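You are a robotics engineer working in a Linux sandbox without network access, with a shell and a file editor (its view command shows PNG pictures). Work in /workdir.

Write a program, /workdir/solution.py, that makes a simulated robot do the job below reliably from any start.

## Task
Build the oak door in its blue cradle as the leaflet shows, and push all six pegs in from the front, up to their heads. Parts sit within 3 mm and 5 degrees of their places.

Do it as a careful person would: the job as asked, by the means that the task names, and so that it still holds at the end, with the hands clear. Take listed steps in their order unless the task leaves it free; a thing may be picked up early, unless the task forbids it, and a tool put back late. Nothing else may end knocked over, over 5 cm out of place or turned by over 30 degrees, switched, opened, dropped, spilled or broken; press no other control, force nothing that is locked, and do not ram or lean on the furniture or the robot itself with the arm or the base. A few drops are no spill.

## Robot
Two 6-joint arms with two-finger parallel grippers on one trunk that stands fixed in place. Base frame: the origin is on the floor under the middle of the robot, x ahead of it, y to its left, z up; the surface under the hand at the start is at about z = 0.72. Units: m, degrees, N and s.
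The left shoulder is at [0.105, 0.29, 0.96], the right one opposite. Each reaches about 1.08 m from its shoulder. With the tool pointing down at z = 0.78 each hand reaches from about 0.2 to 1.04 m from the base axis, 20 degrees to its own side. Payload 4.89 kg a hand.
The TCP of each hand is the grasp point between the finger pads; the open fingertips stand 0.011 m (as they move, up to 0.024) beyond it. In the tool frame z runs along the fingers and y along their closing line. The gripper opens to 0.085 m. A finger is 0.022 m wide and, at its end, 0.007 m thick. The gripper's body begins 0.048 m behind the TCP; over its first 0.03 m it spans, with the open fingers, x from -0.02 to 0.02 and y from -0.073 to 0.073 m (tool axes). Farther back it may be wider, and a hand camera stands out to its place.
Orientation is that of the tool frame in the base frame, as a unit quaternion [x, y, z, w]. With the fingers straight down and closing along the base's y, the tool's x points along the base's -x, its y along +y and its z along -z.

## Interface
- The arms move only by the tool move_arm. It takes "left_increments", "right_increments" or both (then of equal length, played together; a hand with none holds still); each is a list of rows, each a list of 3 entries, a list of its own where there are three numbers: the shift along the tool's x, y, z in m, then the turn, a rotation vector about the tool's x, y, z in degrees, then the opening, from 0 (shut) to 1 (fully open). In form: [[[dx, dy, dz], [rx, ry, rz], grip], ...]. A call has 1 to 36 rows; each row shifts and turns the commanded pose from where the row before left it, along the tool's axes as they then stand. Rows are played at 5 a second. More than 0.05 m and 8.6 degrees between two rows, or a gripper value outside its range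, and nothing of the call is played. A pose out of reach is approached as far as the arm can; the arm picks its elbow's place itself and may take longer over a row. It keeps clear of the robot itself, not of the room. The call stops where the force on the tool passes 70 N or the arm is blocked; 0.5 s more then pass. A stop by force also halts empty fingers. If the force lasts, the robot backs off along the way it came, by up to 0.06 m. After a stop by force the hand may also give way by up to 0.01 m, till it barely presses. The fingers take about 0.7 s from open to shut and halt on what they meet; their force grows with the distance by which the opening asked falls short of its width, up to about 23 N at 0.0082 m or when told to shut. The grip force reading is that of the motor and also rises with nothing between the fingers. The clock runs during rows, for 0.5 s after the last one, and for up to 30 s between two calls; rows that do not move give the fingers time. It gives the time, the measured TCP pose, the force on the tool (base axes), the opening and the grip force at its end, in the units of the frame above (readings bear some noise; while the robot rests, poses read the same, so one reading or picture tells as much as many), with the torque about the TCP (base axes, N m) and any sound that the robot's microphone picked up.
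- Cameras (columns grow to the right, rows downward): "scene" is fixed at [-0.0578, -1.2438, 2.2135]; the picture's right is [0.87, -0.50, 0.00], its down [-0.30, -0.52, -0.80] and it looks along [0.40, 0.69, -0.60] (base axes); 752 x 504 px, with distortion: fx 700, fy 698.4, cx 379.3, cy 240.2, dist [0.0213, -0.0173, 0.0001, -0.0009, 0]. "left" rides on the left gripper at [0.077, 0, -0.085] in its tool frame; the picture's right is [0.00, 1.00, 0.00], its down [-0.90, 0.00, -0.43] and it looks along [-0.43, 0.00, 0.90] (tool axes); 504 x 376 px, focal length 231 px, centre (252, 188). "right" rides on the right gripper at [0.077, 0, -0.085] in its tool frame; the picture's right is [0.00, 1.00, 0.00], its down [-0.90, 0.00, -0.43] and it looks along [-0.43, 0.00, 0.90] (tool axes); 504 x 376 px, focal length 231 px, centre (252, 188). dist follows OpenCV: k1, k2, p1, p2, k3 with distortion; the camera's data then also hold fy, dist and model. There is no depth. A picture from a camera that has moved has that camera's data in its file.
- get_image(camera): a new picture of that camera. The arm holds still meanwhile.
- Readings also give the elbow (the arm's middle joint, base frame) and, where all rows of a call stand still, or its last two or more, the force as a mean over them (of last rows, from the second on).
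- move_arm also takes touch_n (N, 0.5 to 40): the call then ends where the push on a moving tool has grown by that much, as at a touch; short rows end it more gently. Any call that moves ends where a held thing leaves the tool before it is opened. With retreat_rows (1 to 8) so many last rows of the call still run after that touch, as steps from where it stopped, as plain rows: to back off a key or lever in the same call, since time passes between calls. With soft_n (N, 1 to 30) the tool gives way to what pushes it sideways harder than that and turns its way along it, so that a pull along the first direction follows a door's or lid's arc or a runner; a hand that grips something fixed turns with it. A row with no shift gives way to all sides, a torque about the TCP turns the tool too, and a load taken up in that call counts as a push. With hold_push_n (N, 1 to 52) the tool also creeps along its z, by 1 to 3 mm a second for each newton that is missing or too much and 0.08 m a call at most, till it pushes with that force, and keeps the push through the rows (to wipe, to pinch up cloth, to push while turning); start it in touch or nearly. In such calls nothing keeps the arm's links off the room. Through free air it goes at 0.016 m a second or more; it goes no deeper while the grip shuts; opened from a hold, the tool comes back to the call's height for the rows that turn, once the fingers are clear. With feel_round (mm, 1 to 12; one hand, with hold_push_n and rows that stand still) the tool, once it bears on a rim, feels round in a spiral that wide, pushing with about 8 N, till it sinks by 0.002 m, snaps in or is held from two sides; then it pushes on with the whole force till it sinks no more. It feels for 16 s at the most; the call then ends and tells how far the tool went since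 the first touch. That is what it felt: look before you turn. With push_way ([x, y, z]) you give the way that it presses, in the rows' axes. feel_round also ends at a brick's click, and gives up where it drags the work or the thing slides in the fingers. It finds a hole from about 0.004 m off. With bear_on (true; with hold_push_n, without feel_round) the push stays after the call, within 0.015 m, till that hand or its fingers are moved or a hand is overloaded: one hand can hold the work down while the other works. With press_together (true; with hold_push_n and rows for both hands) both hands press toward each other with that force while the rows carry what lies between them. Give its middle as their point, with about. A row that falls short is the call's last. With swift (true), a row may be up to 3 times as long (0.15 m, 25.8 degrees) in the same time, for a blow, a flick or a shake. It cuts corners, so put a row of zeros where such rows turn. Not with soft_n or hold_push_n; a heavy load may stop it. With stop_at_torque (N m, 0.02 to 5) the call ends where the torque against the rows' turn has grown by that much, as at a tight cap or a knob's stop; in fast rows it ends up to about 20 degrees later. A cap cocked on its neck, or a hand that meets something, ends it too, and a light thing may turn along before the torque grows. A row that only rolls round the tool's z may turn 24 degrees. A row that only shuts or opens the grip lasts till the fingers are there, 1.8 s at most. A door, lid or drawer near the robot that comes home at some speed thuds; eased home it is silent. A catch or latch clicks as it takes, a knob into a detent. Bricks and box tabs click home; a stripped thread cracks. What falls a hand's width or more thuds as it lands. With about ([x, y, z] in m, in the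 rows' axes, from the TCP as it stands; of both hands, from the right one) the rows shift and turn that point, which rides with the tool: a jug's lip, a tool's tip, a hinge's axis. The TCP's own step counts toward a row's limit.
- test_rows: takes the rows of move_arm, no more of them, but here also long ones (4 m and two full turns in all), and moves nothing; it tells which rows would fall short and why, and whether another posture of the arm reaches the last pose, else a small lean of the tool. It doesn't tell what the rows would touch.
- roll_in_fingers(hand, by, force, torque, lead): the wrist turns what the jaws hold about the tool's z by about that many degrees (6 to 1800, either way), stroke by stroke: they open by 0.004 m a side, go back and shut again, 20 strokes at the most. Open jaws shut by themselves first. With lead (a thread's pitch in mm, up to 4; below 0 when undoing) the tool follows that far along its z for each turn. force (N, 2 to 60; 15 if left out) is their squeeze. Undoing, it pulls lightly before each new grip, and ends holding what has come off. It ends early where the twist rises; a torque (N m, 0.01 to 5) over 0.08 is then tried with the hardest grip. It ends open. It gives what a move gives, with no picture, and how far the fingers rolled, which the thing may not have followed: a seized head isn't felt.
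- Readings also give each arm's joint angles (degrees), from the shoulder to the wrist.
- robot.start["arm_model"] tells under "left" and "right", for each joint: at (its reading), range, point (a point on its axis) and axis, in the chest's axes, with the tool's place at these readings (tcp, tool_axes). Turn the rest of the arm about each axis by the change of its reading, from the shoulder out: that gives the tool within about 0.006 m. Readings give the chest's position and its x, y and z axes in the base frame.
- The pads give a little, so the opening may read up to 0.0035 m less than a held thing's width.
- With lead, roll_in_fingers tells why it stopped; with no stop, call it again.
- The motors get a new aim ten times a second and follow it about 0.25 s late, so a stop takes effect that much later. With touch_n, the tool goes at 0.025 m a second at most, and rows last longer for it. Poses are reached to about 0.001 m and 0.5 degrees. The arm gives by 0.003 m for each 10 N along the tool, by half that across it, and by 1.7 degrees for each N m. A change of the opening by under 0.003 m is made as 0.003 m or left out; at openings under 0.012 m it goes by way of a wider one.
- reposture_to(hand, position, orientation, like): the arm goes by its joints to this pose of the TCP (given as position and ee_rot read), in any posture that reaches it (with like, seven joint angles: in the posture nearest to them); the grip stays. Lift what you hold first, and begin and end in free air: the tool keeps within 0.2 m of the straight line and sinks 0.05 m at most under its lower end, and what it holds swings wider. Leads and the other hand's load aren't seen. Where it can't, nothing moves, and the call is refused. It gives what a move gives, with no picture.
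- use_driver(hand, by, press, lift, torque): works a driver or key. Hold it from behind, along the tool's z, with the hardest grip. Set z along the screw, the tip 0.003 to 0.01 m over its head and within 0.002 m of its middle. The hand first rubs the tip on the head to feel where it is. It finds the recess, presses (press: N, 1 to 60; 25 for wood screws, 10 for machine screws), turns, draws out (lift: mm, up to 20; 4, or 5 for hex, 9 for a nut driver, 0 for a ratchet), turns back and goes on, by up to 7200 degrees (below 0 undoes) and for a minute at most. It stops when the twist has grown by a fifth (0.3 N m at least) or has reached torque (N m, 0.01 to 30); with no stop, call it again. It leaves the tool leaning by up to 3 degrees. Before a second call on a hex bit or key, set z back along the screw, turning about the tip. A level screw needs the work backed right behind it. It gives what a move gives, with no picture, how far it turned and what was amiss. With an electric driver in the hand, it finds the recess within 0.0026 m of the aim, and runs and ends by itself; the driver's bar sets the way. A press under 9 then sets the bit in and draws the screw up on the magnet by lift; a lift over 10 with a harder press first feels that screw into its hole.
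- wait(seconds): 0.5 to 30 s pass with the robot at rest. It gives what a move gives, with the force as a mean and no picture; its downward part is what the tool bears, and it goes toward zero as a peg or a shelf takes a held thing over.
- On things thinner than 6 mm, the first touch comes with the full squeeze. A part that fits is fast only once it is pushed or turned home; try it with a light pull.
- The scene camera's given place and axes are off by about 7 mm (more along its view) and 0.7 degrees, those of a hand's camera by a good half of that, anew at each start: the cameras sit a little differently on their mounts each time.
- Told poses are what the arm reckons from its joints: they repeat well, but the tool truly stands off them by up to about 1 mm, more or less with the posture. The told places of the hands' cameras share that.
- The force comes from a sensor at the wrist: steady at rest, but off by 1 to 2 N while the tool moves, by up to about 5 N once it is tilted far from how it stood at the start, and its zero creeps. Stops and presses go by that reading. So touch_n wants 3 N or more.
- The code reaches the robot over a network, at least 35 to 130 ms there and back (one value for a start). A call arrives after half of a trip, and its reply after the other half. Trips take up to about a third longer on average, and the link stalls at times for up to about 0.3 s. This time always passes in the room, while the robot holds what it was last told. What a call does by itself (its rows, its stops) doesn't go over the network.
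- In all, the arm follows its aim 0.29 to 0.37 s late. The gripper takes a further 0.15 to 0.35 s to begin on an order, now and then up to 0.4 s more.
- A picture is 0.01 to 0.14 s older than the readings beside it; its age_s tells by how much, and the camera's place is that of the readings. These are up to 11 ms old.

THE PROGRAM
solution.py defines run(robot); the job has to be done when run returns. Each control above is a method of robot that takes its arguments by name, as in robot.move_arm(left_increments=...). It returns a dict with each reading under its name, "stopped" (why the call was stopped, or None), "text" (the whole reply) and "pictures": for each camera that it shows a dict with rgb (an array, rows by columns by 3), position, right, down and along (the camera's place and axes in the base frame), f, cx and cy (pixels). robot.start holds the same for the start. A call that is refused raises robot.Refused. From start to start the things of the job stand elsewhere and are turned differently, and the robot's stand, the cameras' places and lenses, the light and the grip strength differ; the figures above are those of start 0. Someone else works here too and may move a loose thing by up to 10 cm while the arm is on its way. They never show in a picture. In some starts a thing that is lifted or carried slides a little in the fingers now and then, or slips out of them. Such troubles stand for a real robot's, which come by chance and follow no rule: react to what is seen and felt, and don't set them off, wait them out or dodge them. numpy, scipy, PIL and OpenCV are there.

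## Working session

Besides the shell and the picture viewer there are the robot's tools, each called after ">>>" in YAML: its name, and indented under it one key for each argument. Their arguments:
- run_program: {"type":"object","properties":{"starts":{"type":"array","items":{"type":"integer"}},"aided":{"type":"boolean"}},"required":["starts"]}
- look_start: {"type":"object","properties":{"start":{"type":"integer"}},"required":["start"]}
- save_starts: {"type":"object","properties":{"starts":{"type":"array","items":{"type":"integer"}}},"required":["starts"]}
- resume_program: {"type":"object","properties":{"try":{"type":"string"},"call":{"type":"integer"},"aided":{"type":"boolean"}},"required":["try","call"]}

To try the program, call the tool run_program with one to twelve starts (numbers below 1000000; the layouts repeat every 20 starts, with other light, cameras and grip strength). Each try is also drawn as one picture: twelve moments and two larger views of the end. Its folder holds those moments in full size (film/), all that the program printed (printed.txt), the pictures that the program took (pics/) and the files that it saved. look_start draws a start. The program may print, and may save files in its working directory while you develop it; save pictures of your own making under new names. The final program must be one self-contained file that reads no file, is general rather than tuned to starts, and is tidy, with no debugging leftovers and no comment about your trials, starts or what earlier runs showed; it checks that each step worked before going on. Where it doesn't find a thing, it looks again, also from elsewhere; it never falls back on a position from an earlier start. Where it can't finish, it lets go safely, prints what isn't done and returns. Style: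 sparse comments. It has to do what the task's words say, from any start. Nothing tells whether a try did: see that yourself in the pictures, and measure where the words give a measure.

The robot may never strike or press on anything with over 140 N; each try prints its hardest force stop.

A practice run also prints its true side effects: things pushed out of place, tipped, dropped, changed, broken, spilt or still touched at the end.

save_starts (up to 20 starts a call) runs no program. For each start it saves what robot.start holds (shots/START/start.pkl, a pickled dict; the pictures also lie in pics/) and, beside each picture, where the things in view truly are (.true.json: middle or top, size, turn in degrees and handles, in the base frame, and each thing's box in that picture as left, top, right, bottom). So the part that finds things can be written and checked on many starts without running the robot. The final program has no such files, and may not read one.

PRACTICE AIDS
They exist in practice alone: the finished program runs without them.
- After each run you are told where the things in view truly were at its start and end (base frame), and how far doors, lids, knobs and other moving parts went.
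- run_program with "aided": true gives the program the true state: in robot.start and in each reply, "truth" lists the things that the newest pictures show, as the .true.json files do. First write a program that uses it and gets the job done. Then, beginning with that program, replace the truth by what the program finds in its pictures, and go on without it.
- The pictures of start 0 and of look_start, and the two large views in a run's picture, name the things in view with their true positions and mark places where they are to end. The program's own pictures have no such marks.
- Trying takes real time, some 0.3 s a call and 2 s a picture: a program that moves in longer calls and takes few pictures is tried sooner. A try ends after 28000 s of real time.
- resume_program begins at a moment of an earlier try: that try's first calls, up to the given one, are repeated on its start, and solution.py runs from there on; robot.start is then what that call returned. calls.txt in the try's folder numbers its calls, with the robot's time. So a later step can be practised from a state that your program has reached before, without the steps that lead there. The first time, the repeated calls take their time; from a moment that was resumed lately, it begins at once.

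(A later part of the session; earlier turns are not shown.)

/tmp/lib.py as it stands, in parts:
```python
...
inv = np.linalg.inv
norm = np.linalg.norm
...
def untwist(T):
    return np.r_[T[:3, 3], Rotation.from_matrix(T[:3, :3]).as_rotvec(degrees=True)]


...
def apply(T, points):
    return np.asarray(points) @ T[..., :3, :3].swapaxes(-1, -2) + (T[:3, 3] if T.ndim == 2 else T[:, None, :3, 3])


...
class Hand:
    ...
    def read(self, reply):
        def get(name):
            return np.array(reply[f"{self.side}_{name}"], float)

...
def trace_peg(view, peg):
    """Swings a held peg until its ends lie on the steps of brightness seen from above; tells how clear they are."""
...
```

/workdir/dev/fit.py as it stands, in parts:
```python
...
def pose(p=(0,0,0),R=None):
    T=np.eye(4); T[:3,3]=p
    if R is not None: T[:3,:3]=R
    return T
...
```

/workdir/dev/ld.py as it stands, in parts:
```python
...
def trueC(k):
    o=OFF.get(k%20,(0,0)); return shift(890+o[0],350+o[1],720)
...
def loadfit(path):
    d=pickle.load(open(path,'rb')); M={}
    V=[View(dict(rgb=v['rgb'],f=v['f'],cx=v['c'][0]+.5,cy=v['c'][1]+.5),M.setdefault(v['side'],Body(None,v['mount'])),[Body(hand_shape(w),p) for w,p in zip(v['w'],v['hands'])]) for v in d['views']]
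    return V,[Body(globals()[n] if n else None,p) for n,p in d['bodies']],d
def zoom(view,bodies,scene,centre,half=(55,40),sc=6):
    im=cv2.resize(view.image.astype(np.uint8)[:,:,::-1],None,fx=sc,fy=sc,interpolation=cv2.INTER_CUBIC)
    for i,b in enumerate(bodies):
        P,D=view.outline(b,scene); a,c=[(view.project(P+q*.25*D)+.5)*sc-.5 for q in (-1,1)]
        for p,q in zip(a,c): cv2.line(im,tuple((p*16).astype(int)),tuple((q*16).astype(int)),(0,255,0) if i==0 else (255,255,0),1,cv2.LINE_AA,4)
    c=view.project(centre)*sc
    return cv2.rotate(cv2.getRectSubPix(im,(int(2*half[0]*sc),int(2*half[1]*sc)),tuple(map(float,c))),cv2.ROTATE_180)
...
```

```bash
cd /workdir && export OMP_NUM_THREADS=1 OPENBLAS_NUM_THREADS=1 && cat > /tmp/z1.py <<'E'
exec(open('/workdir/dev/ld.py').read())
ims=[]
for n in (41,43,45,47):
    V,Bd,d=loadfit(f'/workdir/runs/031_start124/fit{n:03d}.pkl')
    v=V[0]; peg=Bd[0]; c=peg.pose[:3,3]
    a=zoom(v,[],Bd,c,(40,40),6); b=zoom(v,[peg],Bd,c,(40,40),6)
    print(n, untwist(inv(trueC(124))@peg.pose), [ (t['name'],t.get('middle'),t.get('turn')) for t in d['truth'] if 'peg' in t['name']][:6] if d['truth'] else None)
    s=trace_peg(v,peg); e=zoom(v,[peg],Bd,c,(40,40),6)
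    print(s, untwist(inv(trueC(124))@peg.pose))
    ims.append(np.vstack([a,b,e]))
cv2.imwrite('/tmp/z1.png',np.hstack(ims))
E
python3 /tmp/z1.py 2>&1 | cut -c1-700
```

```text
41 [-180.66  158.03   26.39    0.47   -0.41   -0.01] [('square headed peg', None, None), ('square headed peg', None, None), ('square headed peg', None, None), ('square headed peg', None, None), ('square headed peg', None, None), ('square headed peg', None, None)]
3.6999801099300385 [-180.18  158.01   28.81    0.53   -8.91   -0.06]
43 [-179.38  157.79   25.18   -0.22    0.24   -0.05] [('square headed peg', None, None), ('square headed peg', None, None), ('square headed peg', None, None), ('square headed peg', None, None), ('square headed peg', None, None), ('square headed peg', None, None)]
3.8691763635724783 [-179.2   157.8    29.09   -0.12  -16.26   -0.04]
45 [-179.36  158.45   25.59    0.2    -0.28    0.16] [('square headed peg', None, None), ('square headed peg', None, None), ('square headed peg', None, None), ('square headed peg', None, None), ('square headed peg', None, None), ('square headed peg', None, None)]
3.994287067092955 [-179.11  158.43   29.13    0.31  -14.78    0.12]
47 [-179.05  158.27   24.72    0.25    0.1    -0.06] [('square headed peg', None, None), ('square headed peg', None, None), ('square headed peg', None, None), ('square headed peg', None, None), ('square headed peg', None, None), ('square headed peg', None, None)]
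3.9954899437725544 [-178.93  158.25   28.81    0.35  -17.4    -0.13]
```

View /tmp/z1.png

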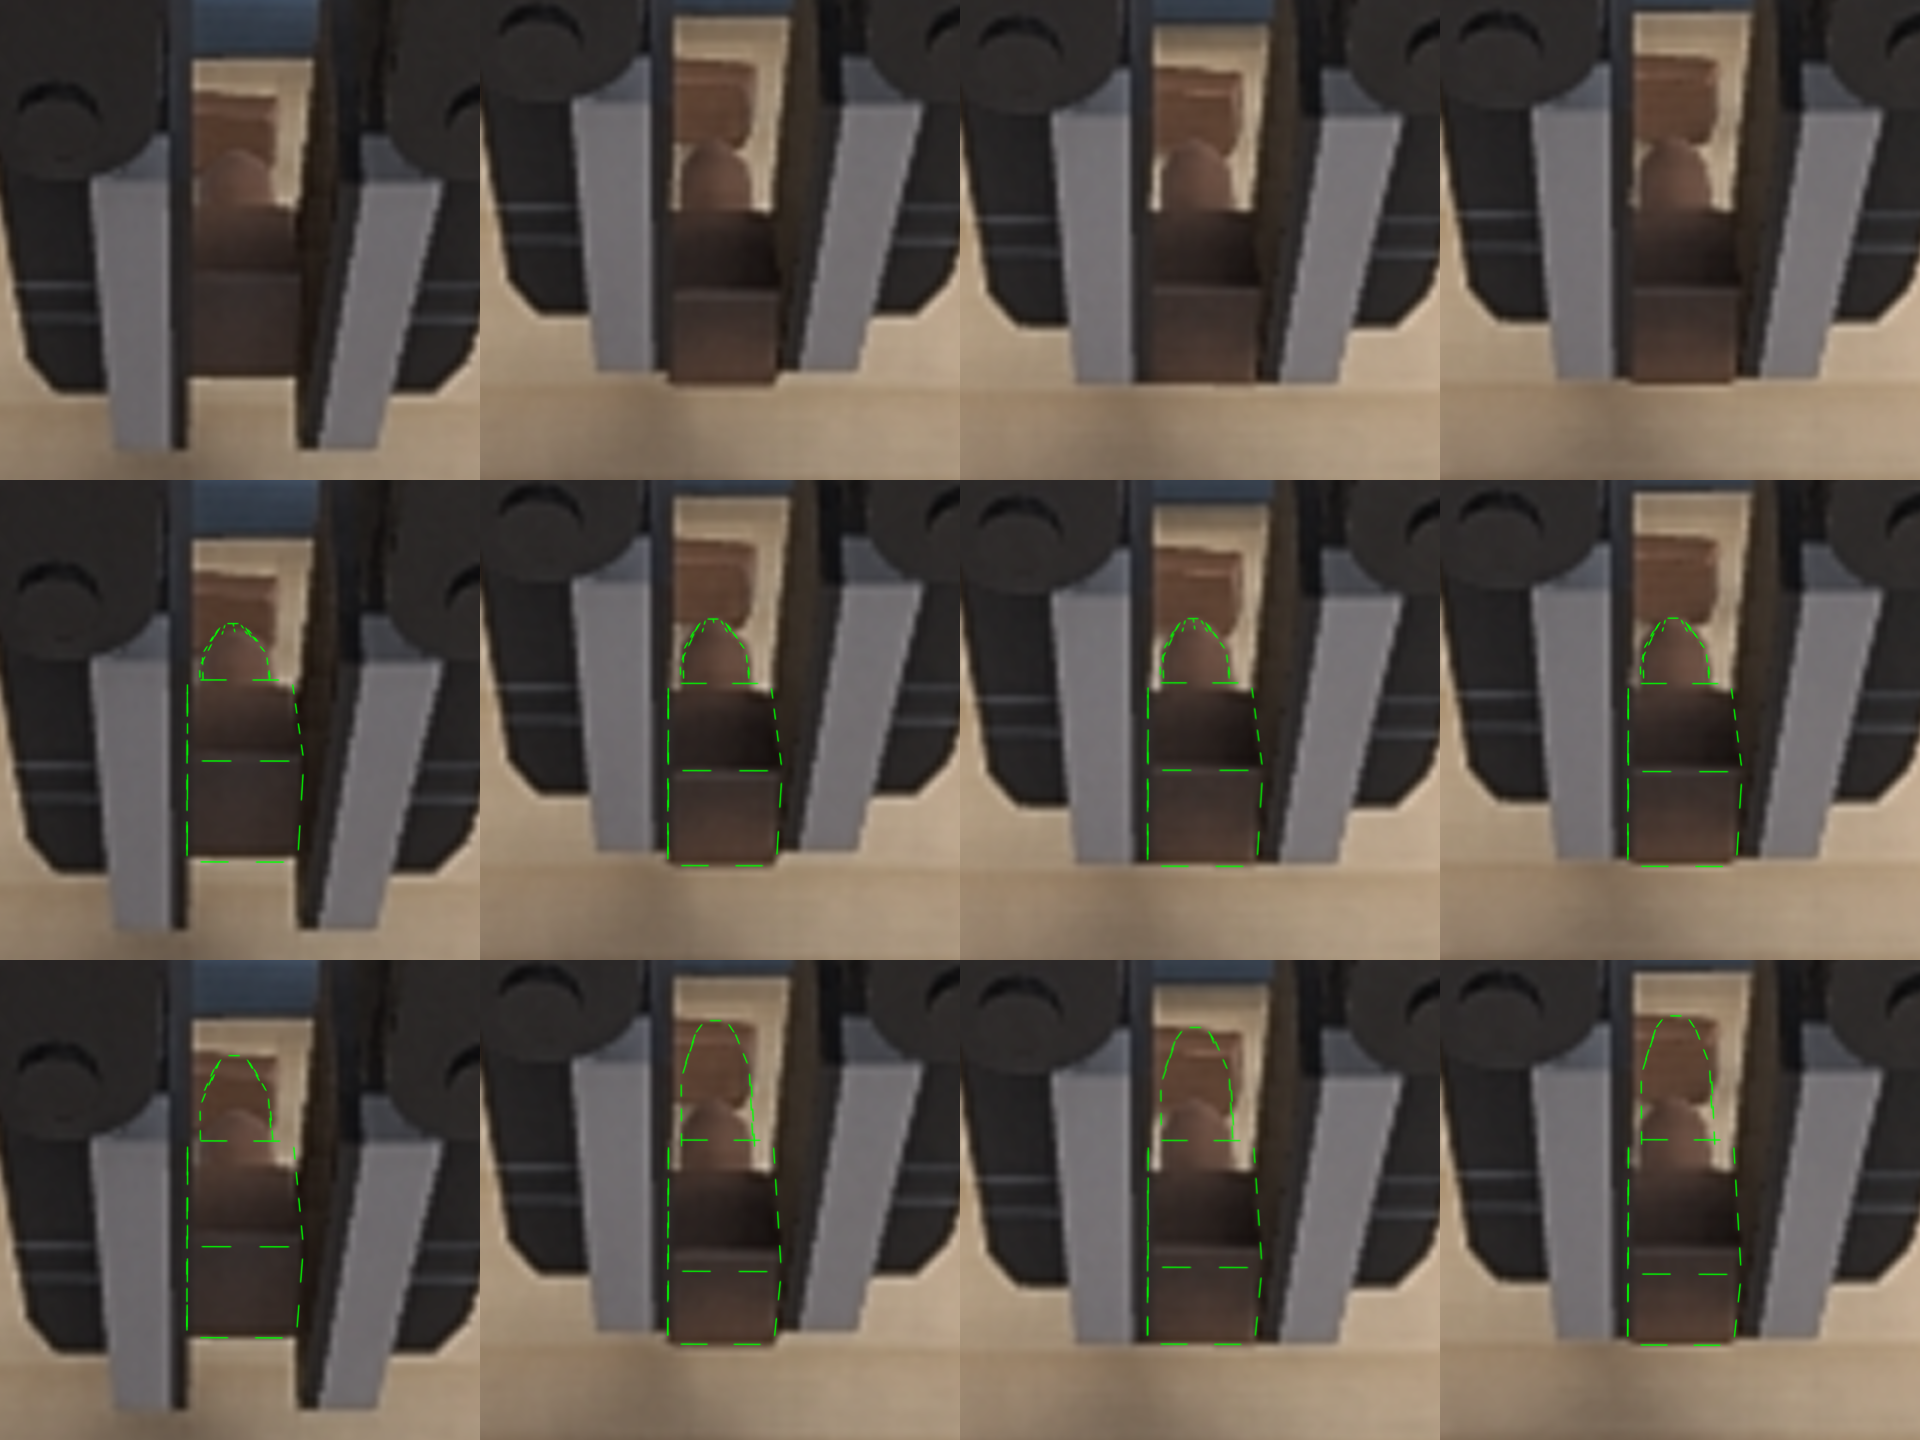

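```bash
cd /workdir && export OMP_NUM_THREADS=1 OPENBLAS_NUM_THREADS=1 && cat > /tmp/z2.py <<'E'
exec(open('/workdir/dev/ld.py').read())
for n in (39,41,43,45,47):
    V,Bd,d=loadfit(f'/workdir/runs/031_start124/fit{n:03d}.pkl')
    print(n,[t for t in d['truth'] if 'peg' in t['name'] and t.get('position',t.get('centre',[0,0,0]))[1]>-9][:8].__repr__()[:1500])
E
python3 /tmp/z2.py; cat dev/pg3.py | head -60
```

```text
39 [{'name': 'square headed peg', 'centre': [0.711, 0.008, 0.745], 'size': [0.01, 0.039, 0.01], 'yaw': -90.0, 'tilt': 2, 'foot_top_z': [0.739, 0.75]}, {'name': 'square headed peg', 'centre': [0.741, -0.423, 0.753], 'size': [0.01, 0.039, 0.01], 'yaw': -90.0, 'tilt': 4, 'foot_top_z': [0.746, 0.759]}, {'name': 'square headed peg', 'centre': [0.741, -0.461, 0.753], 'size': [0.01, 0.039, 0.01], 'yaw': -90.0, 'tilt': 4, 'foot_top_z': [0.746, 0.759]}, {'name': 'square headed peg', 'centre': [0.741, -0.499, 0.753], 'size': [0.01, 0.039, 0.01], 'yaw': -90.0, 'tilt': 4, 'foot_top_z': [0.746, 0.759]}, {'name': 'square headed peg', 'centre': [0.741, -0.537, 0.753], 'size': [0.01, 0.039, 0.01], 'yaw': -90.0, 'tilt': 4, 'foot_top_z': [0.746, 0.759]}, {'name': 'square headed peg', 'centre': [0.741, -0.575, 0.753], 'size': [0.01, 0.039, 0.01], 'yaw': -90.0, 'tilt': 4, 'foot_top_z': [0.746, 0.759]}]
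41 [{'name': 'square headed peg', 'centre': [0.796, 0.019, 0.725], 'size': [0.01, 0.039, 0.01], 'yaw': -107.0, 'tilt': 90, 'foot_top_z': [0.72, 0.73]}, {'name': 'square headed peg', 'centre': [0.709, 0.008, 0.746], 'size': [0.01, 0.039, 0.01], 'yaw': -90.0, 'tilt': 2, 'foot_top_z': [0.741, 0.752]}, {'name': 'square headed peg', 'centre': [0.741, -0.461, 0.753], 'size': [0.01, 0.039, 0.01], 'yaw': -90.0, 'tilt': 4, 'foot_top_z': [0.746, 0.759]}, {'name': 'square headed peg', 'centre': [0.741, -0.499, 0.753], 'size': [0.01, 0.039, 0.01], 'yaw': -90.0, 'tilt': 4, 'foot_top_z': [0.746, 0.759]}, {'name': 'square headed peg', 'centre': [0.741, -0.537, 0.753], 'size': [0.01, 0.039, 0.01], 'yaw': -90.0, 'tilt': 4, 'foot_top_z': [0.746, 0.759]}, {'name': 'square headed peg', 'centre': [0.741, -0.575, 0.753], 'size': [0.01, 0.039, 0.01], 'yaw': -90.0, 'tilt': 4, 'foot_top_z': [0.746, 0.759]}]
43 [{'name': 'square headed peg', 'centre': [0.796, 0.019, 0.725], 'size': [0.01, 0.039, 0.01], 'yaw': -107.0, 'tilt': 90, 'foot_top_z': [0.72, 0.73]}, {'name': 'square headed peg', 'centre': [0.71, 0.008, 0.745], 'size': [0.01, 0.039, 0.01], 'yaw': -90.0, 'tilt': 0, 'foot_top_z': [0.74, 0.751]}, {'name': 'square headed peg', 'centre': [0.741, -0.461, 0.753], 'size': [0.01, 0.039, 0.01], 'yaw': -90.0, 'tilt': 4, 'foot_top_z': [0.746, 0.759]}, {'name': 'square headed peg', 'centre': [0.741, -0.499, 0.753], 'size': [0.01, 0.039, 0.01], 'yaw': -90.0, 'tilt': 4, 'foot_top_z': [0.746, 0.759]}, {'name': 'square headed peg', 'centre': [0.741, -0.537, 0.753], 'size': [0.01, 0.039, 0.01], 'yaw': -90.0, 'tilt': 4, 'foot_top_z': [0.746, 0.759]}, {'name': 'square headed peg', 'centre': [0.741, -0.575, 0.753], 'size': [0.01, 0.039, 0.01], 'yaw': -90.0, 'tilt': 4, 'foot_top_z': [0.746, 0.759]}]
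45 [{'name': 'square headed peg', 'centre': [0.796, 0.019, 0.725], 'size': [0.01, 0.039, 0.01], 'yaw': -107.0, 'tilt': 90, 'foot_top_z': [0.72, 0.73]}, {'name': 'square headed peg', 'centre': [0.71, 0.008, 0.746], 'size': [0.01, 0.039, 0.01], 'yaw': -90.0, 'tilt': 0, 'foot_top_z': [0.74, 0.751]}, {'name': 'square headed peg', 'centre': [0.741, -0.461, 0.753], 'size': [0.01, 0.039, 0.01], 'yaw': -90.0, 'tilt': 4, 'foot_top_z': [0.746, 0.759]}, {'name': 'square headed peg', 'centre': [0.741, -0.499, 0.753], 'size': [0.01, 0.039, 0.01], 'yaw': -90.0, 'tilt': 4, 'foot_top_z': [0.746, 0.759]}, {'name': 'square headed peg', 'centre': [0.741, -0.537, 0.753], 'size': [0.01, 0.039, 0.01], 'yaw': -90.0, 'tilt': 4, 'foot_top_z': [0.746, 0.759]}, {'name': 'square headed peg', 'centre': [0.741, -0.575, 0.753], 'size': [0.01, 0.039, 0.01], 'yaw': -90.0, 'tilt': 4, 'foot_top_z': [0.746, 0.759]}]
47 [{'name': 'square headed peg', 'centre': [0.796, 0.019, 0.725], 'size': [0.01, 0.039, 0.01], 'yaw': -107.0, 'tilt': 90, 'foot_top_z': [0.72, 0.73]}, {'name': 'square headed peg', 'centre': [0.711, 0.008, 0.745], 'size': [0.01, 0.039, 0.01], 'yaw': -90.0, 'tilt': 1, 'foot_top_z': [0.739, 0.75]}, {'name': 'square headed peg', 'centre': [0.741, -0.461, 0.753], 'size': [0.01, 0.039, 0.01], 'yaw': -90.0, 'tilt': 4, 'foot_top_z': [0.746, 0.759]}, {'name': 'square headed peg', 'centre': [0.741, -0.499, 0.753], 'size': [0.01, 0.039, 0.01], 'yaw': -90.0, 'tilt': 4, 'foot_top_z': [0.746, 0.759]}, {'name': 'square headed peg', 'centre': [0.741, -0.537, 0.753], 'size': [0.01, 0.039, 0.01], 'yaw': -90.0, 'tilt': 4, 'foot_top_z': [0.746, 0.759]}, {'name': 'square headed peg', 'centre': [0.741, -0.575, 0.753], 'size': [0.01, 0.039, 0.01], 'yaw': -90.0, 'tilt': 4, 'foot_top_z': [0.746, 0.759]}]
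exec(open('/workdir/dev/pg2.py').read().split("if __name__=='__main__':\n    R")[0])
def find2(view,pose,W,marks,blur=.7,sat=1.5,norm_blur=2,rel=.3):
    g=view.image[...,1]
    rise=np.tanh(cv2.Sobel(cv2.GaussianBlur(g,(0,0),blur),-1,0,1)/(cv2.GaussianBlur(g,(0,0),norm_blur)+10)/sat)
    head=view.camera(); head[:3,3]=apply(pose,-11*X)
    slides=lattice((0,6,0,25),(1,.2,1,.5,1,1))
    poses=head@twist(slides)@inv(head)@pose
    seen=cv2.remap(rise,view.project(apply(poses,marks)).astype(np.float32),None,cv2.INTER_CUBIC)
    b=(seen@W-rel*norm(slides/(1,6,1,25,1,1),axis=1)).argmax(); return poses[b],slides[b],seen[b]
data=[];rest=[]
for x in cases():
    v,B,pads,prior=load_case(x); d=pickle.load(open(f'{x[0]}/fit{x[1]:03d}.pkl','rb')); T=d.get('truth')
    if not T:
        if x[3]: rest.append((x,v,prior))
        continue
    T=T['things'] if isinstance(T,dict) else T
    t=min((t for t in T if 'peg' in t['name']),key=lambda t:norm(np.array(t['centre'])*1000-prior[:3,3]))
    c=np.array(t['centre'])*1000
    if norm(c-prior[:3,3])<15 and x[3]: data.append((x,v,prior,c,t['tilt']))
print(len(data),len(rest))
pit=lambda T:-np.degrees(np.arcsin(T[2,0]))
A=[(19.5,0,2.1),(-2.5,4.3,5),(-2.5,-4.3,5),(-19.5,2,-5),(-19.5,-2,-5)]
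if __name__=='__main__':
  for name,kw in dict(a=dict(W=(2,.7,.7,-1,-1),marks=A),b=dict(W=(2,.3,.3,-1,-1),marks=A),c=dict(W=(2,0,0,-1,-1),marks=A),d=dict(W=(2,.5,.5,-1,-1),marks=A,norm_blur=4),e=dict(W=(2,.5,.5,-1,-1),marks=A,norm_blur=4,sat=3,rel=.15)).items():
    R=[];Q=[]
    for x,v,prior,c,tilt in data:
        p,s,seen=find2(v,prior,**kw); tilt=min(tilt%90,90-tilt%90); sight=prior[:3,3]-v.eye(); sight/=norm(sight); up=np.cross(sight,Y); e=p[:3,3]-c
        R.append([e[0],e[2],e@up,abs(pit(p))-tilt,pit(p)])
    for x,v,prior in rest:
        p,s,seen=find2(v,prior,**kw); Q.append([s[1],pit(p),seen@kw['W']])
    R,Q=np.array(R),np.array(Q); print(name,'med',np.median(R,0),'sd',R.std(0),'max',abs(R).max(0),'| rest med',np.median(Q,0),'min',Q.min(0),'max',Q.max(0))
```

```bash
cd /workdir && grep -n -E "^==|TROUBLE|HUNT|DROP|fit0.. peg|CHECK" runs/031_start123/log.txt | sed -n '/lower right peg/,$p' | cut -c1-170 | head -90
```

```text
353:== place lower right peg left z [ 0.44  0.   -0.9 ] cam [-0.9  -0.   -0.44]
355:  DROP lower right peg from [-183. -290.   48.]
359:!! TROUBLE the part slipped out of the fingers
360:== recover real 581s
361:== take_stock real 581s
376:  HUNT peg True tour 4 [-170. -292.    5.] up [ 0.  1. -0.] sup 0.58 agree 0.72
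383:== pick peg right  cost 2.7 w10 z [ 0.5   0.   -0.87] cam [-0.87 -0.   -0.5 ] real 692s
385:  fit040 peg [-150.5 -348.8   32.7    0.    -4.     0.2] moved [-0.2  0.1 -0.3 -0.   0.  -0. ] sup [[0.67, 8.65]]
390:== place lower right peg right z [ 0.44  0.   -0.9 ] cam [-0.9  -0.   -0.44]
409:  CHECK lower right peg ok
410:== pick peg left  cost 2.9 w10 z [ 0.5   0.   -0.87] cam [-0.87 -0.   -0.5 ] real 715s
413:  fit043 peg [-149.2 -387.4   32.7    0.    -4.     0.1] moved [-0.1  0.2 -0.3 -0.   0.  -0. ] sup [[0.76, 10.8]]
418:== place upper left peg left z [ 0.44  0.   -0.9 ] cam [-0.9  -0.   -0.44]
437:  CHECK upper left peg ok
438:== pick peg left  cost 3.0 w10 z [ 0.5   0.   -0.87] cam [-0.87  0.   -0.5 ] real 748s
440:  fit046 peg [-149.3 -425.7   32.4    0.1   -4.    -0.1] moved [ 0.  -0.1 -0.1  0.   0.  -0. ] sup [[0.75, 10.89]]
445:== place upper centre peg left z [ 0.43  0.   -0.9 ] cam [-0.9  -0.   -0.43]
466:  CHECK upper centre peg ok
467:== pick peg right  cost 7.6 w39 z [-0.  0. -1.] cam [-1.   -0.03  0.  ] real 789s
470:  fit049 peg [-170.4 -291.8    5.9   60.5   81.5   81.5] moved [ 0.9  0.2  0.4 -0.   0.   0. ] sup [[0.34, 8.5]]
476:!! TROUBLE the fingers didn't close on the part
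477:== recover real 799s
478:== take_stock real 799s
494:  HUNT peg True tour 6 [-171. -279.    5.] up [ 0. -1.  0.] sup 0.60 agree 0.72
501:== pick peg right  cost 8.5 w39 z [ 0.17  0.04 -0.98] cam [-0.95 -0.25 -0.17] real 914s
503:  fit050 peg [-170.7 -278.7    5.6  -52.6  -90.4   90.4] moved [ 0.2  0.   0.1 -0.   0.  -0. ] sup [[0.41, 9.97]]
509:!! TROUBLE the fingers didn't close on the part
510:== recover real 920s
511:== take_stock real 920s
525:  HUNT peg True tour 8 [-166. -267.    5.] up [ 0.  1. -0.] sup 0.57 agree 0.78
532:== pick peg right  cost 8.8 w39 z [ 0.26  0.07 -0.96] cam [-0.96 -0.11 -0.27] real 1018s
534:  fit051 peg [-167.4 -266.3    5.3   54.3   79.6   89.4] moved [-0.2  0.3 -0.  -0.  -0.   0. ] sup [[0.39, 9.7]]
540:!! TROUBLE the fingers didn't close on the part
541:== recover real 1026s
542:== take_stock real 1026s
557:  HUNT peg True tour 10 [-161. -245.    6.] up [ 0. -1.  0.] sup 0.53 agree 0.50
564:== pick peg right  cost 10.1 w39 z [ 0.17  0.   -0.98] cam [0.98 0.02 0.17] real 1113s
566:  fit052 peg [-162.  -243.6    5.5  -60.7  -81.2   81.2] moved [ 0.1 -0.1 -0.  -0.   0.   0. ] sup [[0.42, 4.0]]
572:!! TROUBLE the fingers didn't close on the part
573:== recover real 1121s
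574:== take_stock real 1121s
589:  HUNT peg True tour 12 [-160. -232.    3.] up [0.16 0.84 0.52] sup 0.52 agree 0.50
596:== pick peg left  cost 8.0 w39 z [ 0.17 -0.03 -0.98] cam [-0.97  0.15 -0.17] real 1201s
599:  fit053 peg [-160.7 -232.2    5.7  -66.3  -73.7   73.7] moved [ 0.2 -0.2  0.1 -0.   0.  -0. ] sup [[0.49, 12.73]]
605:!! TROUBLE the fingers didn't close on the part
606:== recover real 1209s
607:== take_stock real 1209s
623:  HUNT peg True tour 14 [-158. -220.    6.] up [-0.04 -0.99 -0.1 ] sup 0.69 agree 0.60
630:== pick peg left  cost 8.7 w39 z [-0.  0. -1.] cam [-0.97  0.25  0.  ] real 1251s
633:  fit054 peg [-158.  -219.9    5.2  126.7  127.8    0. ] moved [ 0.3  0.8 -0.3 -0.   0.   0. ] sup [[0.57, 14.82]]
638:== set_down real 1259s
644:== pick peg right  cost 10.7 w10 z [ 0.32  0.19 -0.93] cam [-0.8  -0.47 -0.37] real 1266s
648:  fit055 peg [-280.6 -247.5    5.2  173.6   46.9    0.1] moved [ 0.1  0.1  0.2 -0.  -0.   0. ] sup [[0.22, 4.23]]
649:!! TROUBLE the part isn't where it was
650:== recover real 1270s
651:== take_stock real 1270s
664:  HUNT peg True tour 16 [-282. -245.    5.] up [-0.  0.  1.] sup 0.70 agree 0.35
671:== pick peg left  cost 9.2 w10 z [ 0.33  0.29 -0.9 ] cam [-0.68 -0.59 -0.44] real 1319s
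674:  fit056 peg [-282.2 -245.7    5.4   85.9   31.8   31.9] moved [-0.2 -0.1 -0.  -0.  -0.   0. ] sup [[0.76, 14.38]]
679:== place upper right peg left z [ 0.44  0.   -0.9 ] cam [-0.9  -0.   -0.44]
697:  CHECK upper right peg ok
```

```bash
cd /workdir && sed -n '467,477p;501,510p;532,541p;630,650p' runs/031_start123/log.txt | cut -c1-190; export OMP_NUM_THREADS=1 OPENBLAS_NUM_THREADS=1; cat > /tmp/z1.py <<'E'
exec(open('/workdir/dev/ld.py').read())
ims=[]
for n in (49,50,51,53,54,55):
    V,Bd,d=loadfit(f'/workdir/runs/031_start123/fit{n:03d}.pkl')
    v=V[0]; peg=Bd[0]; c=peg.pose[:3,3]
    a=zoom(v,[],Bd,c,(40,40),4); b=zoom(v,[peg],Bd,c,(40,40),4)
    t=min((t for t in d['truth'] if 'peg' in t['name']),key=lambda t:norm(np.array(t['centre'])*1000-c))
    print(n, (inv(trueC(123))@peg.pose)[:3,[3,0]].T.ravel(), apply(inv(trueC(123)),1000*np.array(t['centre'])),t['yaw'],t['tilt'])
    ims.append(np.vstack([a,b]))
cv2.imwrite('/tmp/z1.png',np.hstack(ims))
E
python3 /tmp/z1.py 2>&1 | cut -c1-700
```

```text
== pick peg right  cost 7.6 w39 z [-0.  0. -1.] cam [-1.   -0.03  0.  ] real 789s
   #435 t1000 l n15 at [-509.2  192.5  386. ] err [ 1.3  1.9 -3.3] 0.4° F [-0.5 -0.3 -0.1] w0.0  
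   #436 t1005 r n20 at [-177.3 -289.7   68.9] err [ 0.2 -0.7 -1.2] 0.3° F [-0.7  0.  -0.1] w50.7  
  fit049 peg [-170.4 -291.8    5.9   60.5   81.5   81.5] moved [ 0.9  0.2  0.4 -0.   0.   0. ] sup [[0.34, 8.5]]
   #438 t1006 r n4 at [-177.8 -288.7   59. ] err [-0.3  0.1 -0.3] 0.2° F [ 0.1 -0.2  0.9] w50.7  
   #439 t1009 r n9 at [-177.6 -288.7   25.8] err [-0.1  0.1  0.3] 0.3° F [-0.3  0.5  0.5] w50.7 {'touch_n': 8} 
   #440 t1011 r n4 at [-176.8 -289.5   33.6] err [ 0.7 -0.7  8.1] 0.4° F [-1.   0.4  1.3] w0.0  stopped in row 1 (right hand): the held thing left the tool; the commanded pose is now the
   #441 t1013 r n4 at [-176.8 -289.4   33.1] err [ 0.   0.1 -0.5] 0.2° F [-0.5  0.6 -0.5] w50.7  
   #442 t1015 r n7 at [-177.1 -289.5   78.1] err [ 0.1  0.1 -0.5] 0.2° F [-0.3  0.7 -0.1] w50.7  
!! TROUBLE the fingers didn't close on the part
== recover real 799s
== pick peg right  cost 8.5 w39 z [ 0.17  0.04 -0.98] cam [-0.95 -0.25 -0.17] real 914s
   #479 t1118 r n7 at [-188.8 -279.4   71.1] err [-0.7  0.5  0.1] 0.4° F [ 0.2  0.7 -0.5] w50.7  
  fit050 peg [-170.7 -278.7    5.6  -52.6  -90.4   90.4] moved [ 0.2  0.   0.1 -0.   0.  -0. ] sup [[0.41, 9.97]]
   #481 t1120 r n4 at [-186.3 -279.4   60.4] err [-0.3 -0.   0.4] 0.3° F [0.4 0.3 0.1] w50.7  
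   #482 t1122 r n9 at [-181.1 -277.9   26.2] err [-0.8 -0.  -0.5] 0.3° F [ 0.2  0.2 -0.3] w50.7 {'touch_n': 8} 
   #483 t1124 r n4 at [-179.6 -276.7   31.6] err [0.7 1.2 4.9] 0.7° F [-0.7  1.4 10.1] w0.0  
   #484 t1127 r n4 at [-179.9 -276.5   31.1] err [0.4 1.4 4.4] 0.6° F [-0.4  0.7 -0.6] w51.1  
   #485 t1129 r n7 at [-187.3 -279.6   70.2] err [ 0.6  0.3 -0.8] 0.2° F [ 0.3  0.5 -0.8] w51.1  
!! TROUBLE the fingers didn't close on the part
== recover real 920s
== pick peg right  cost 8.8 w39 z [ 0.26  0.07 -0.96] cam [-0.96 -0.11 -0.27] real 1018s
   #518 t1230 r n6 at [-185.5 -266.4   69.4] err [-0.6  0.3 -0.1] 0.3° F [ 0.5  0.8 -0.7] w51.1  
  fit051 peg [-167.4 -266.3    5.3   54.3   79.6   89.4] moved [-0.2  0.3 -0.  -0.  -0.   0. ] sup [[0.39, 9.7]]
   #520 t1231 r n4 at [-182.3 -265.3   58.6] err [-0.2  0.3  0. ] 0.3° F [ 0.1  0.4 -0.7] w51.1  
   #521 t1234 r n9 at [-173.6 -262.7   26.8] err [-0.4  0.4  0.7] 0.3° F [ 0.4  0.4 -0.3] w51.1 {'touch_n': 8} 
   #522 t1235 r n4 at [-173.8 -262.4   31.3] err [-0.6  0.7  5.2] 0.2° F [-2.4 -0.8  6.9] w0.0  stopped in row 1 (right hand): the held thing left the tool; the commanded pose is now the
   #523 t1238 r n4 at [-173.9 -262.4   31.8] err [-0.1  0.   0.5] 0.2° F [ 0.7  0.4 -0.6] w51.1  
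   #524 t1240 r n7 at [-184.6 -265.8   73. ] err [ 1.   0.1 -1.6] 0.2° F [ 0.2  0.4 -1.5] w51.1  
!! TROUBLE the fingers didn't close on the part
== recover real 1026s
== pick peg left  cost 8.7 w39 z [-0.  0. -1.] cam [-0.97  0.25  0.  ] real 1251s
   #643 t1564 r n20 at [-511.2 -688.7  389.2] err [-0.4  0.7 -0.1] 0.3° F [-0.5  0.  -0.8] w20.3  
   #644 t1568 l n20 at [-164.8 -214.7   70. ] err [-0.5  0.1 -0.1] 0.1° F [ 0.   0.5 -0.7] w51.7  
  fit054 peg [-158.  -219.9    5.2  126.7  127.8    0. ] moved [ 0.3  0.8 -0.3 -0.   0.   0. ] sup [[0.57, 14.82]]
   #646 t1570 l n4 at [-163.3 -215.    58.3] err [ 0.7  0.  -0.2] 0.3° F [-1.   0.  -0.2] w51.7  
   #647 t1572 l n9 at [-164.1 -215.2   24.9] err [-0.1 -0.2  0.2] 0.2° F [-0.8  0.3 -0.2] w51.7 {'touch_n': 8} 
   #648 t1574 l n4 at [-164.1 -215.1   25.2] err [-0.1 -0.1  0.5] 0.2° F [-1.   0.1 -0.2] w39.5  
   #649 t1577 l n11 at [-164.2 -214.8   72.5] err [-0.2  0.2 -0.2] 0.2° F [-0.5  0.1 -0.4] w39.5 {'touch_n': 20} 
== set_down real 1259s
   #650 t1581 l n9 at [-285.8 -240.2   70.9] err [-0.2  0.4 -0.1] 0.1° F [-0.4  0.1 -0.3] w39.5  
   #651 t1584 l n9 at [-285.8 -240.4   30.9] err [-0.2  0.2 -0.1] 0.3° F [-0.4  0.2 -0.2] w39.5 {'touch_n': 5} 
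   #652 t1585 l n10 at [-285.8 -240.3   25. ] err [-0.2  0.3  9. ] 0.3° F [-0.9  0.4  0.4] w39.5 {'touch_n': 4} stopped in row 6 (left hand): the force on the tool changed by as much as was 
   #653 t1587 l n4 at [-285.9 -240.4   25.1] err [-0.1 -0.1  0.1] 0.0° F [-0.8  0.2 -0.1] w52.1  
   #654 t1589 l n7 at [-285.3 -240.1   69.8] err [ 0.5  0.2 -0.2] 0.0° F [-0.3  0.5 -0.8] w52.1  
== pick peg right  cost 10.7 w10 z [ 0.32  0.19 -0.93] cam [-0.8  -0.47 -0.37] real 1266s
   #655 t1594 l n19 at [-508.1  190.5  390.1] err [ 2.4 -0.1  0.8] 0.3° F [-0.6 -0.5 -0.6] w52.1  
   #656 t1596 l n4 at [-507.9  190.5  390. ] err [ 0.8 -0.   0.1] 0.1° F [-0.5 -0.3 -0.6] w19.9  
   #657 t1600 r n18 at [-318.1 -265.5   69.3] err [-0.2  0.4 -0.2] 0.3° F [ 1.4 -0.2 -0.3] w20.3  
  fit055 peg [-280.6 -247.5    5.2  173.6   46.9    0.1] moved [ 0.1  0.1  0.2 -0.  -0.   0. ] sup [[0.22, 4.23]]
!! TROUBLE the part isn't where it was
== recover real 1270s
49 [-170.76 -292.58    6.22   -0.29    0.96    0.  ] [-170. -292.    5.] -79.0 90
50 [-170.36 -279.28    6.22   -0.49    0.87    0.  ] [-170. -279.    5.] -61.0 90
51 [-166.7  -267.14    6.     -0.38    0.93    0.01] [-167. -267.    5.] -68.0 90
53 [-160.33 -232.57    6.21   -0.11    0.99    0.  ] [-160. -232.    5.] -84.0 90
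54 [-157.76 -221.21    6.2    -0.01    1.      0.  ] [-158. -220.    5.] -89.0 90
55 [-280.22 -248.18    5.71    0.86    0.5    -0.  ] [-282. -246.    5.] -139.0 90
```

View /tmp/z1.png

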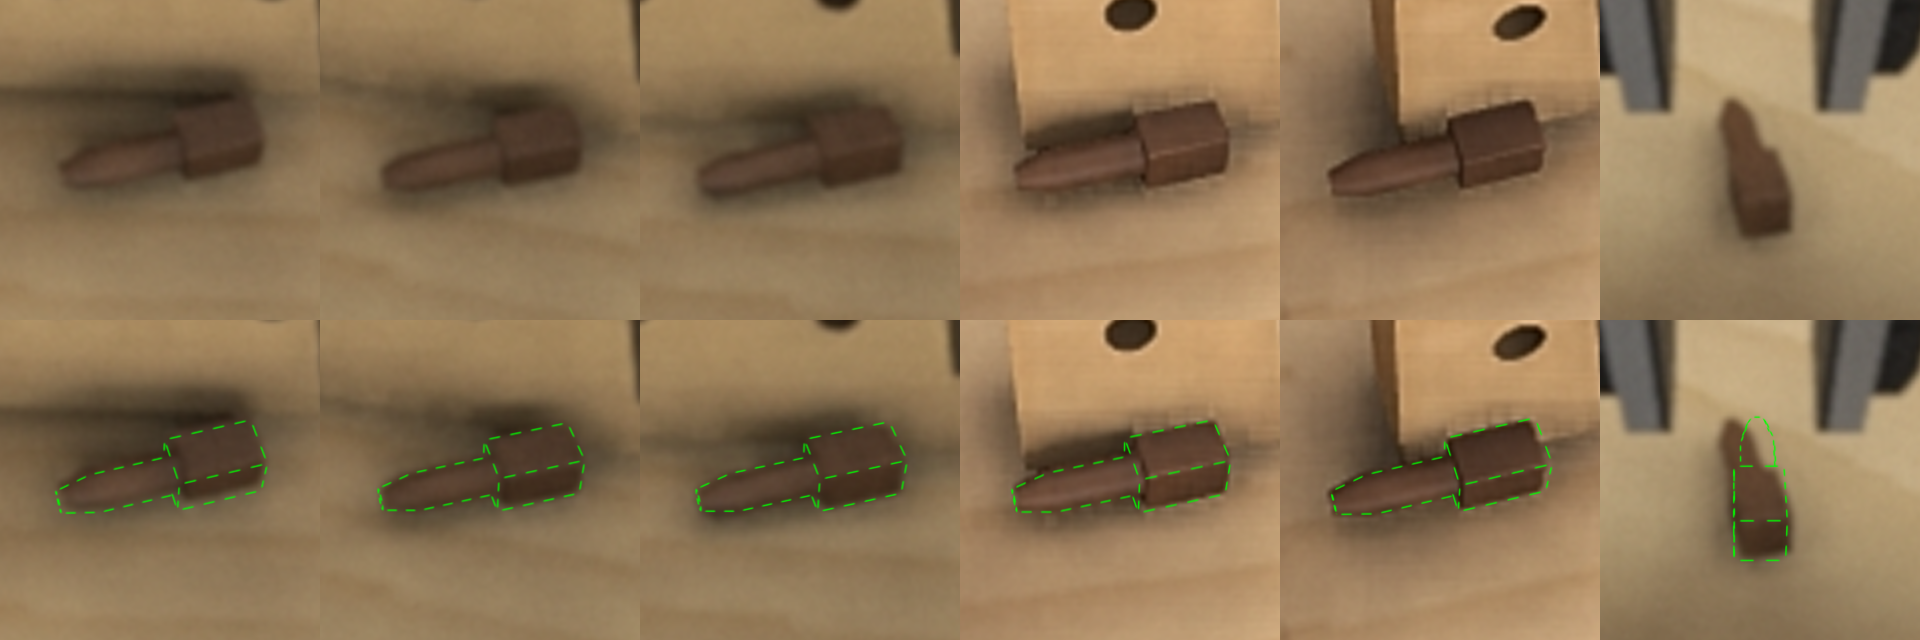

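```bash
cd /workdir && for f in dev/drops.py dev/cover.py dev/rep.py dev/pegcov.py dev/pegrep.py; do echo "--- $f"; cat $f; done; ls -la /tmp/*.pkl | head -20; sed -n 1,75p src/b_arm.py
```

```text
--- dev/drops.py
# drops.py LAYOUTS : lands parts from points of the dry plan's carries -> /tmp/drops/K.pkl
exec(open('/workdir/dev/t7.py').read().split("if __name__")[0]); exec(open('/workdir/dev/phys.py').read())
os.makedirs('/tmp/drops',exist_ok=True); REC={}; J=[None]
NAMES={v:k for k,v in list(globals().items()) if isinstance(v,Shape)}
def snapshot(job): return dict(loose=[(NAMES[b.shape],b.pose) for b in job.loose],placed=[s.name for s in job.placed])
_p=Hand.play
def play2(self,poses,**o):
    job=J[0]
    if self.load and self.load in job.loose:
        rec=REC.setdefault(len(job.placed),dict(snap=snapshot(job),i=job.loose.index(self.load),bodies=world_bodies(job,self.load),shape=self.load.shape,rows=[]))
        Ts=[inv(job.cradle.pose)@T@self.hold for T in [self.aim]+poses]
        rec['rows']+=[(b,(b-a)[:3,3]*5,norm((b-a)[:3,3])) for a,b in zip(Ts,Ts[1:])]
    return _p(self,poses,**o)
Hand.play=play2
for k in map(int,sys.argv[1:]):
    REC.clear(); J[0]=job=world(k); dry(job); rng=np.random.default_rng(k); out=[]
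    for n,rec in REC.items():
        if n>6: continue
        w=np.array([r[2]+4*(r[2]>1) for r in rec['rows']]); pick_=rng.choice(len(w),24,p=w/w.sum())
        A=np.array([rec['rows'][i][0] for i in pick_]); V=np.array([rec['rows'][i][1] for i in pick_])
        B=settle_many(rec['shape'],A,V,rec['bodies'],rng,T=1.3)
        out+=[dict(k=k,n=n,snap=rec['snap'],i=rec['i'],a=a,b=b,len=sum(r[2] for r in rec['rows'])) for a,b in zip(A,B)]
    pickle.dump(out,open(f'/tmp/drops/{k}.pkl','wb')); print(k,{n:round(sum(r[2] for r in rec['rows'])) for n,rec in REC.items()},[o for o in OUT if '!!' in o or 'NONE' in o or 'DOWN' in o],flush=True); OUT.clear()
--- dev/cover.py
# cover.py LAYOUTS : what the planner would do about each landed part
exec(open('/workdir/dev/t7.py').read().split("if __name__")[0])
from collections import Counter
class Done(Exception): pass
def case(d):
    job=world(d['k']); C=job.cradle.pose; job.loose=[Body(globals()[n],p) for n,p in d['snap']['loose']]
    job.placed={s:Body(s.shape,C@s.pose) for s in STEPS if s.name in d['snap']['placed']}
    part=job.loose[d['i']]; part.pose=C@d['b']
    job.loose=[p for p in job.loose if p is part or p.shape is not part.shape or p.shape in (STILE,)]
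    for h in job.hands: h.aim=h.pose=h.rest; h.angles=h.chain.joints(h.rest); h.opening=h.width=20
    return job,part
def verdict(d):
    if d['b'][2,3]<-20: return 'floor'
    job,part=case(d); log=[]
    def pk(s,p,plan): log.append(p); raise Done
    def fd(s,hand,opening,*a): log.append('rake' if opening==0 else 'tip'); raise Done
    Job.pick=pk; Job.feel_down=fd; Job.nudge_along=lambda *a:fd(0,0,0)
    steps=[s for s in job.due() if s.shape is part.shape]
    for _ in range(3):
        try: job.fetch(steps)
        except Done: pass
        except Trouble: return 'NONE'
        if log[-1] is part: return 'pick'
        if isinstance(log[-1],str): return log[-1]
        job.loose.remove(log[-1])
    return 'NONE'
if __name__=='__main__':
  for k in map(int,sys.argv[2:]):
    D=[d for d in pickle.load(open(f'/tmp/drops/{k}.pkl','rb')) if str(d['n']) in sys.argv[1].split(',') or sys.argv[1]=='all']
    for d in D: d['v']=verdict(d)
    pickle.dump(D,open(f'/tmp/drops/v{k}.pkl','wb'))
--- dev/rep.py
import pickle,glob,sys,numpy as np
from collections import Counter
D=sum((pickle.load(open(f,'rb')) for f in sorted(glob.glob('/tmp/drops/v*.pkl'))),[])
for n in sorted({d['n'] for d in D}):
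    E=[d for d in D if d['n']==n]; print(n,'len %d'%np.mean([d['len'] for d in E]),dict(Counter(d['v'] for d in E)),'NONE behind',sum(d['v']=='NONE' and d['b'][0,3]>5 for d in E))
for d in D:
    if d['v'] in ('NONE','floor') and str(d['n']) in sys.argv[1:]: print(d['k'],d['n'],d['v'],'from',d['a'][:3,3].round().astype(int),'to',d['b'][:3,3].round().astype(int),'up',d['b'][2,:3].round(1))
--- dev/pegcov.py
exec(open('/workdir/dev/cover.py').read().split("if __name__=='__main__':\n  for k")[0])
def make(k,rng):
    while True:
        x,y,yaw=rng.uniform(-90,30),rng.choice(JOINTS)+rng.normal()*35,rng.uniform(0,360)
        T=shift(x,y,0)@turn(Z,yaw); head=apply(T,-8*X); floor=11.6*(abs(head[0])<44.7 and abs(head[1])<215)
        T=shift(x,y,floor+19.7)@turn(Z,yaw)@turn(Y,-90) if rng.random()<.12 else shift((floor+5.2)*Z)@T
        if spacing(PEG,[T],[Body(CRADLE,np.eye(4)),Body(STILE,STEPS[0].pose)])>0.1: break
    n=int(rng.choice([7,10])); return dict(k=k,n=n,snap=dict(loose=[('PEG',NOWHERE)],placed=[s.name for s in STEPS[:n]]),i=0,a=T,b=T)
if __name__=='__main__':
    out=[]
    for k in map(int,sys.argv[2:]):
        rng=np.random.default_rng(k)
        for _ in range(int(sys.argv[1])):
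            d=make(k,rng); d['v']=verdict(d); out.append(d)
    pickle.dump(out,open(f'/tmp/pegcov{sys.argv[2]}.pkl','wb'))
--- dev/pegrep.py
import pickle,glob,numpy as np
from collections import Counter
D=sum((pickle.load(open(f,'rb')) for f in glob.glob('/tmp/pegcov*.pkl')),[])
for lo in range(-90,30,15):
    E=[d for d in D if lo<=d['b'][0,3]<lo+15]; print(lo,dict(Counter(d['v'] for d in E)),[(int(d['b'][1,3]),'S' if d['b'][2,0]>.5 else int(np.degrees(np.arctan2(d['b'][1,0],d['b'][0,0])))) for d in E if d['v']=='NONE'][:9])
-rw-r--r-- 1 agent agent   747 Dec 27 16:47 /tmp/par1.pkl
-rw-r--r-- 1 agent agent  7938 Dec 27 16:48 /tmp/par2.pkl
-rw-r--r-- 1 agent agent 27899 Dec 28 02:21 /tmp/pegcov0.pkl
-rw-r--r-- 1 agent agent 27940 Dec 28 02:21 /tmp/pegcov1.pkl


# ---------------------------------------------------------------- arm model and path planning

UPPER, FORE, OFFSET, WRIST, TOOL = 425, 392, 134, 100, 242
LIMITS = np.array([[-165, 165], [-90, 107], [13, 158], [-60, 265], [20, 160], [-171, 171]])
JOINT_WEIGHTS = np.array([1, 1, 1, 0.5, 0.4, 0.25])
OPEN = 85
ROUGH_HAND = np.array([(0, 0, -10, 55), (0, 0, -70, 75), (75, 0, -100, 35), (0, 0, -140, 50), (0, 0, -200, 45)])


def fingertip(width):
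    """How far the fingertips stand beyond the TCP."""
    return np.sqrt(57.2 ** 2 - (width / 2 - 5.5) ** 2) - 32.9


@lru_cache(None)
def hand_balls(width):
    """The hand as spheres (x, y, z, radius) in the tool frame, and how many of them are the fingers'."""
    half, tip = width / 2, fingertip(width)
    balls = []
    for s in SIDES:
        balls += [(x, s * (half + 3.6), tip - z, 3.7) for x in (-7.5, 0, 7.5) for z in np.linspace(3.5, 35, 6)]
        balls += [(x, s * (half + 9), tip - z, 4.5) for x in (-4, 4) for z in np.linspace(10, 35, 4)]
        balls += [(x, s * (half + y), tip - 44, 8) for x in (-11.5, 0, 11.5) for y in (9, 18, 27)]
        for t in np.linspace(0, 1, 5):
            outer = s * ((half + 23) * (1 - t) + (54 + 0.11 * width) * t)
            balls += [(x, outer, tip - 46 - 45 * t, 9) for x in (-10, 0, 10)]
    fingers = len(balls)
    balls += [(x, y, -58, 10) for x in (-10, 0, 10) for y in (-16, 0, 16)]
    balls += [(0, y, -78, 21) for y in (-22, 0, 22)]
    balls += [(27 * np.cos(a), 27 * np.sin(a), -105, 11) for a in np.arange(12) * np.pi / 6]
    balls += [(0, 0, -z, 41) for z in (128, 150, 175, 200)]
    balls += [(83, 0, -97, 22), (58, 0, -112, 10), (44, 0, -118, 10)]
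    balls += [(-43, y, -z, 15) for y in (-10, 10) for z in (91, 110)]
    return np.array(balls, float), fingers


def carried_balls(shape, pose):
    """Spheres along the edges of a held part."""
    points = [a + (b - a) * t for lo, hi in shape.bounds for a, b in itertools.combinations(box(*zip(lo, hi)), 2)
              if np.count_nonzero(a != b) == 1 for t in np.linspace(0, 1, int(norm(b - a) // 25) + 2)]
    points = np.unique(np.round(points, 1), axis=0)
    return np.c_[apply(pose, points), np.zeros(len(points))]


class Chain:
    """Kinematics of one arm; the right one is the left one's mirror image."""

    def __init__(self, side, base):
        self.mirror = np.array([1, 1 if side == "left" else -1, 1])
        self.base = np.asarray(base)

    def joints(self, T):
        """The joint angles for a tool pose, or None beyond the arm's reach or limits."""
        x, z = T[:3, 0] * self.mirror, T[:3, 2] * self.mirror
        w = (T[:3, 3] - self.base) * self.mirror - TOOL * z
        if np.hypot(*w[:2]) < 2 * OFFSET:
            return None
        heading = np.arctan2(w[1], w[0]) + np.arcsin(OFFSET / np.hypot(*w[:2]))
        h = np.array([np.cos(heading), np.sin(heading), 0])
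        n = np.cross(h, Z)
        a = np.cross(n, z)
        a /= norm(a) + 1e-12
        u, v = (w - WRIST * a) @ h, (w - WRIST * a) @ Z
        bend = (u * u + v * v - UPPER ** 2 - FORE ** 2) / (2 * UPPER * FORE)
        if abs(bend) > 1:
            return None
        elbow = np.arccos(bend)
        lift = np.arctan2(u, v) - np.arctan2(FORE * np.sin(elbow), UPPER + FORE * bend)
        q = np.degrees([-heading, lift, elbow, lift + elbow + np.arctan2(a[2], a @ h),
                        np.arccos(np.clip(n @ z, -1, 1)), np.arctan2(np.cross(a, x) @ z, -a @ x)])
        return q if ((q > LIMITS[:, 0]) & (q < LIMITS[:, 1])).all() else None

    def forward(self, qs):
```

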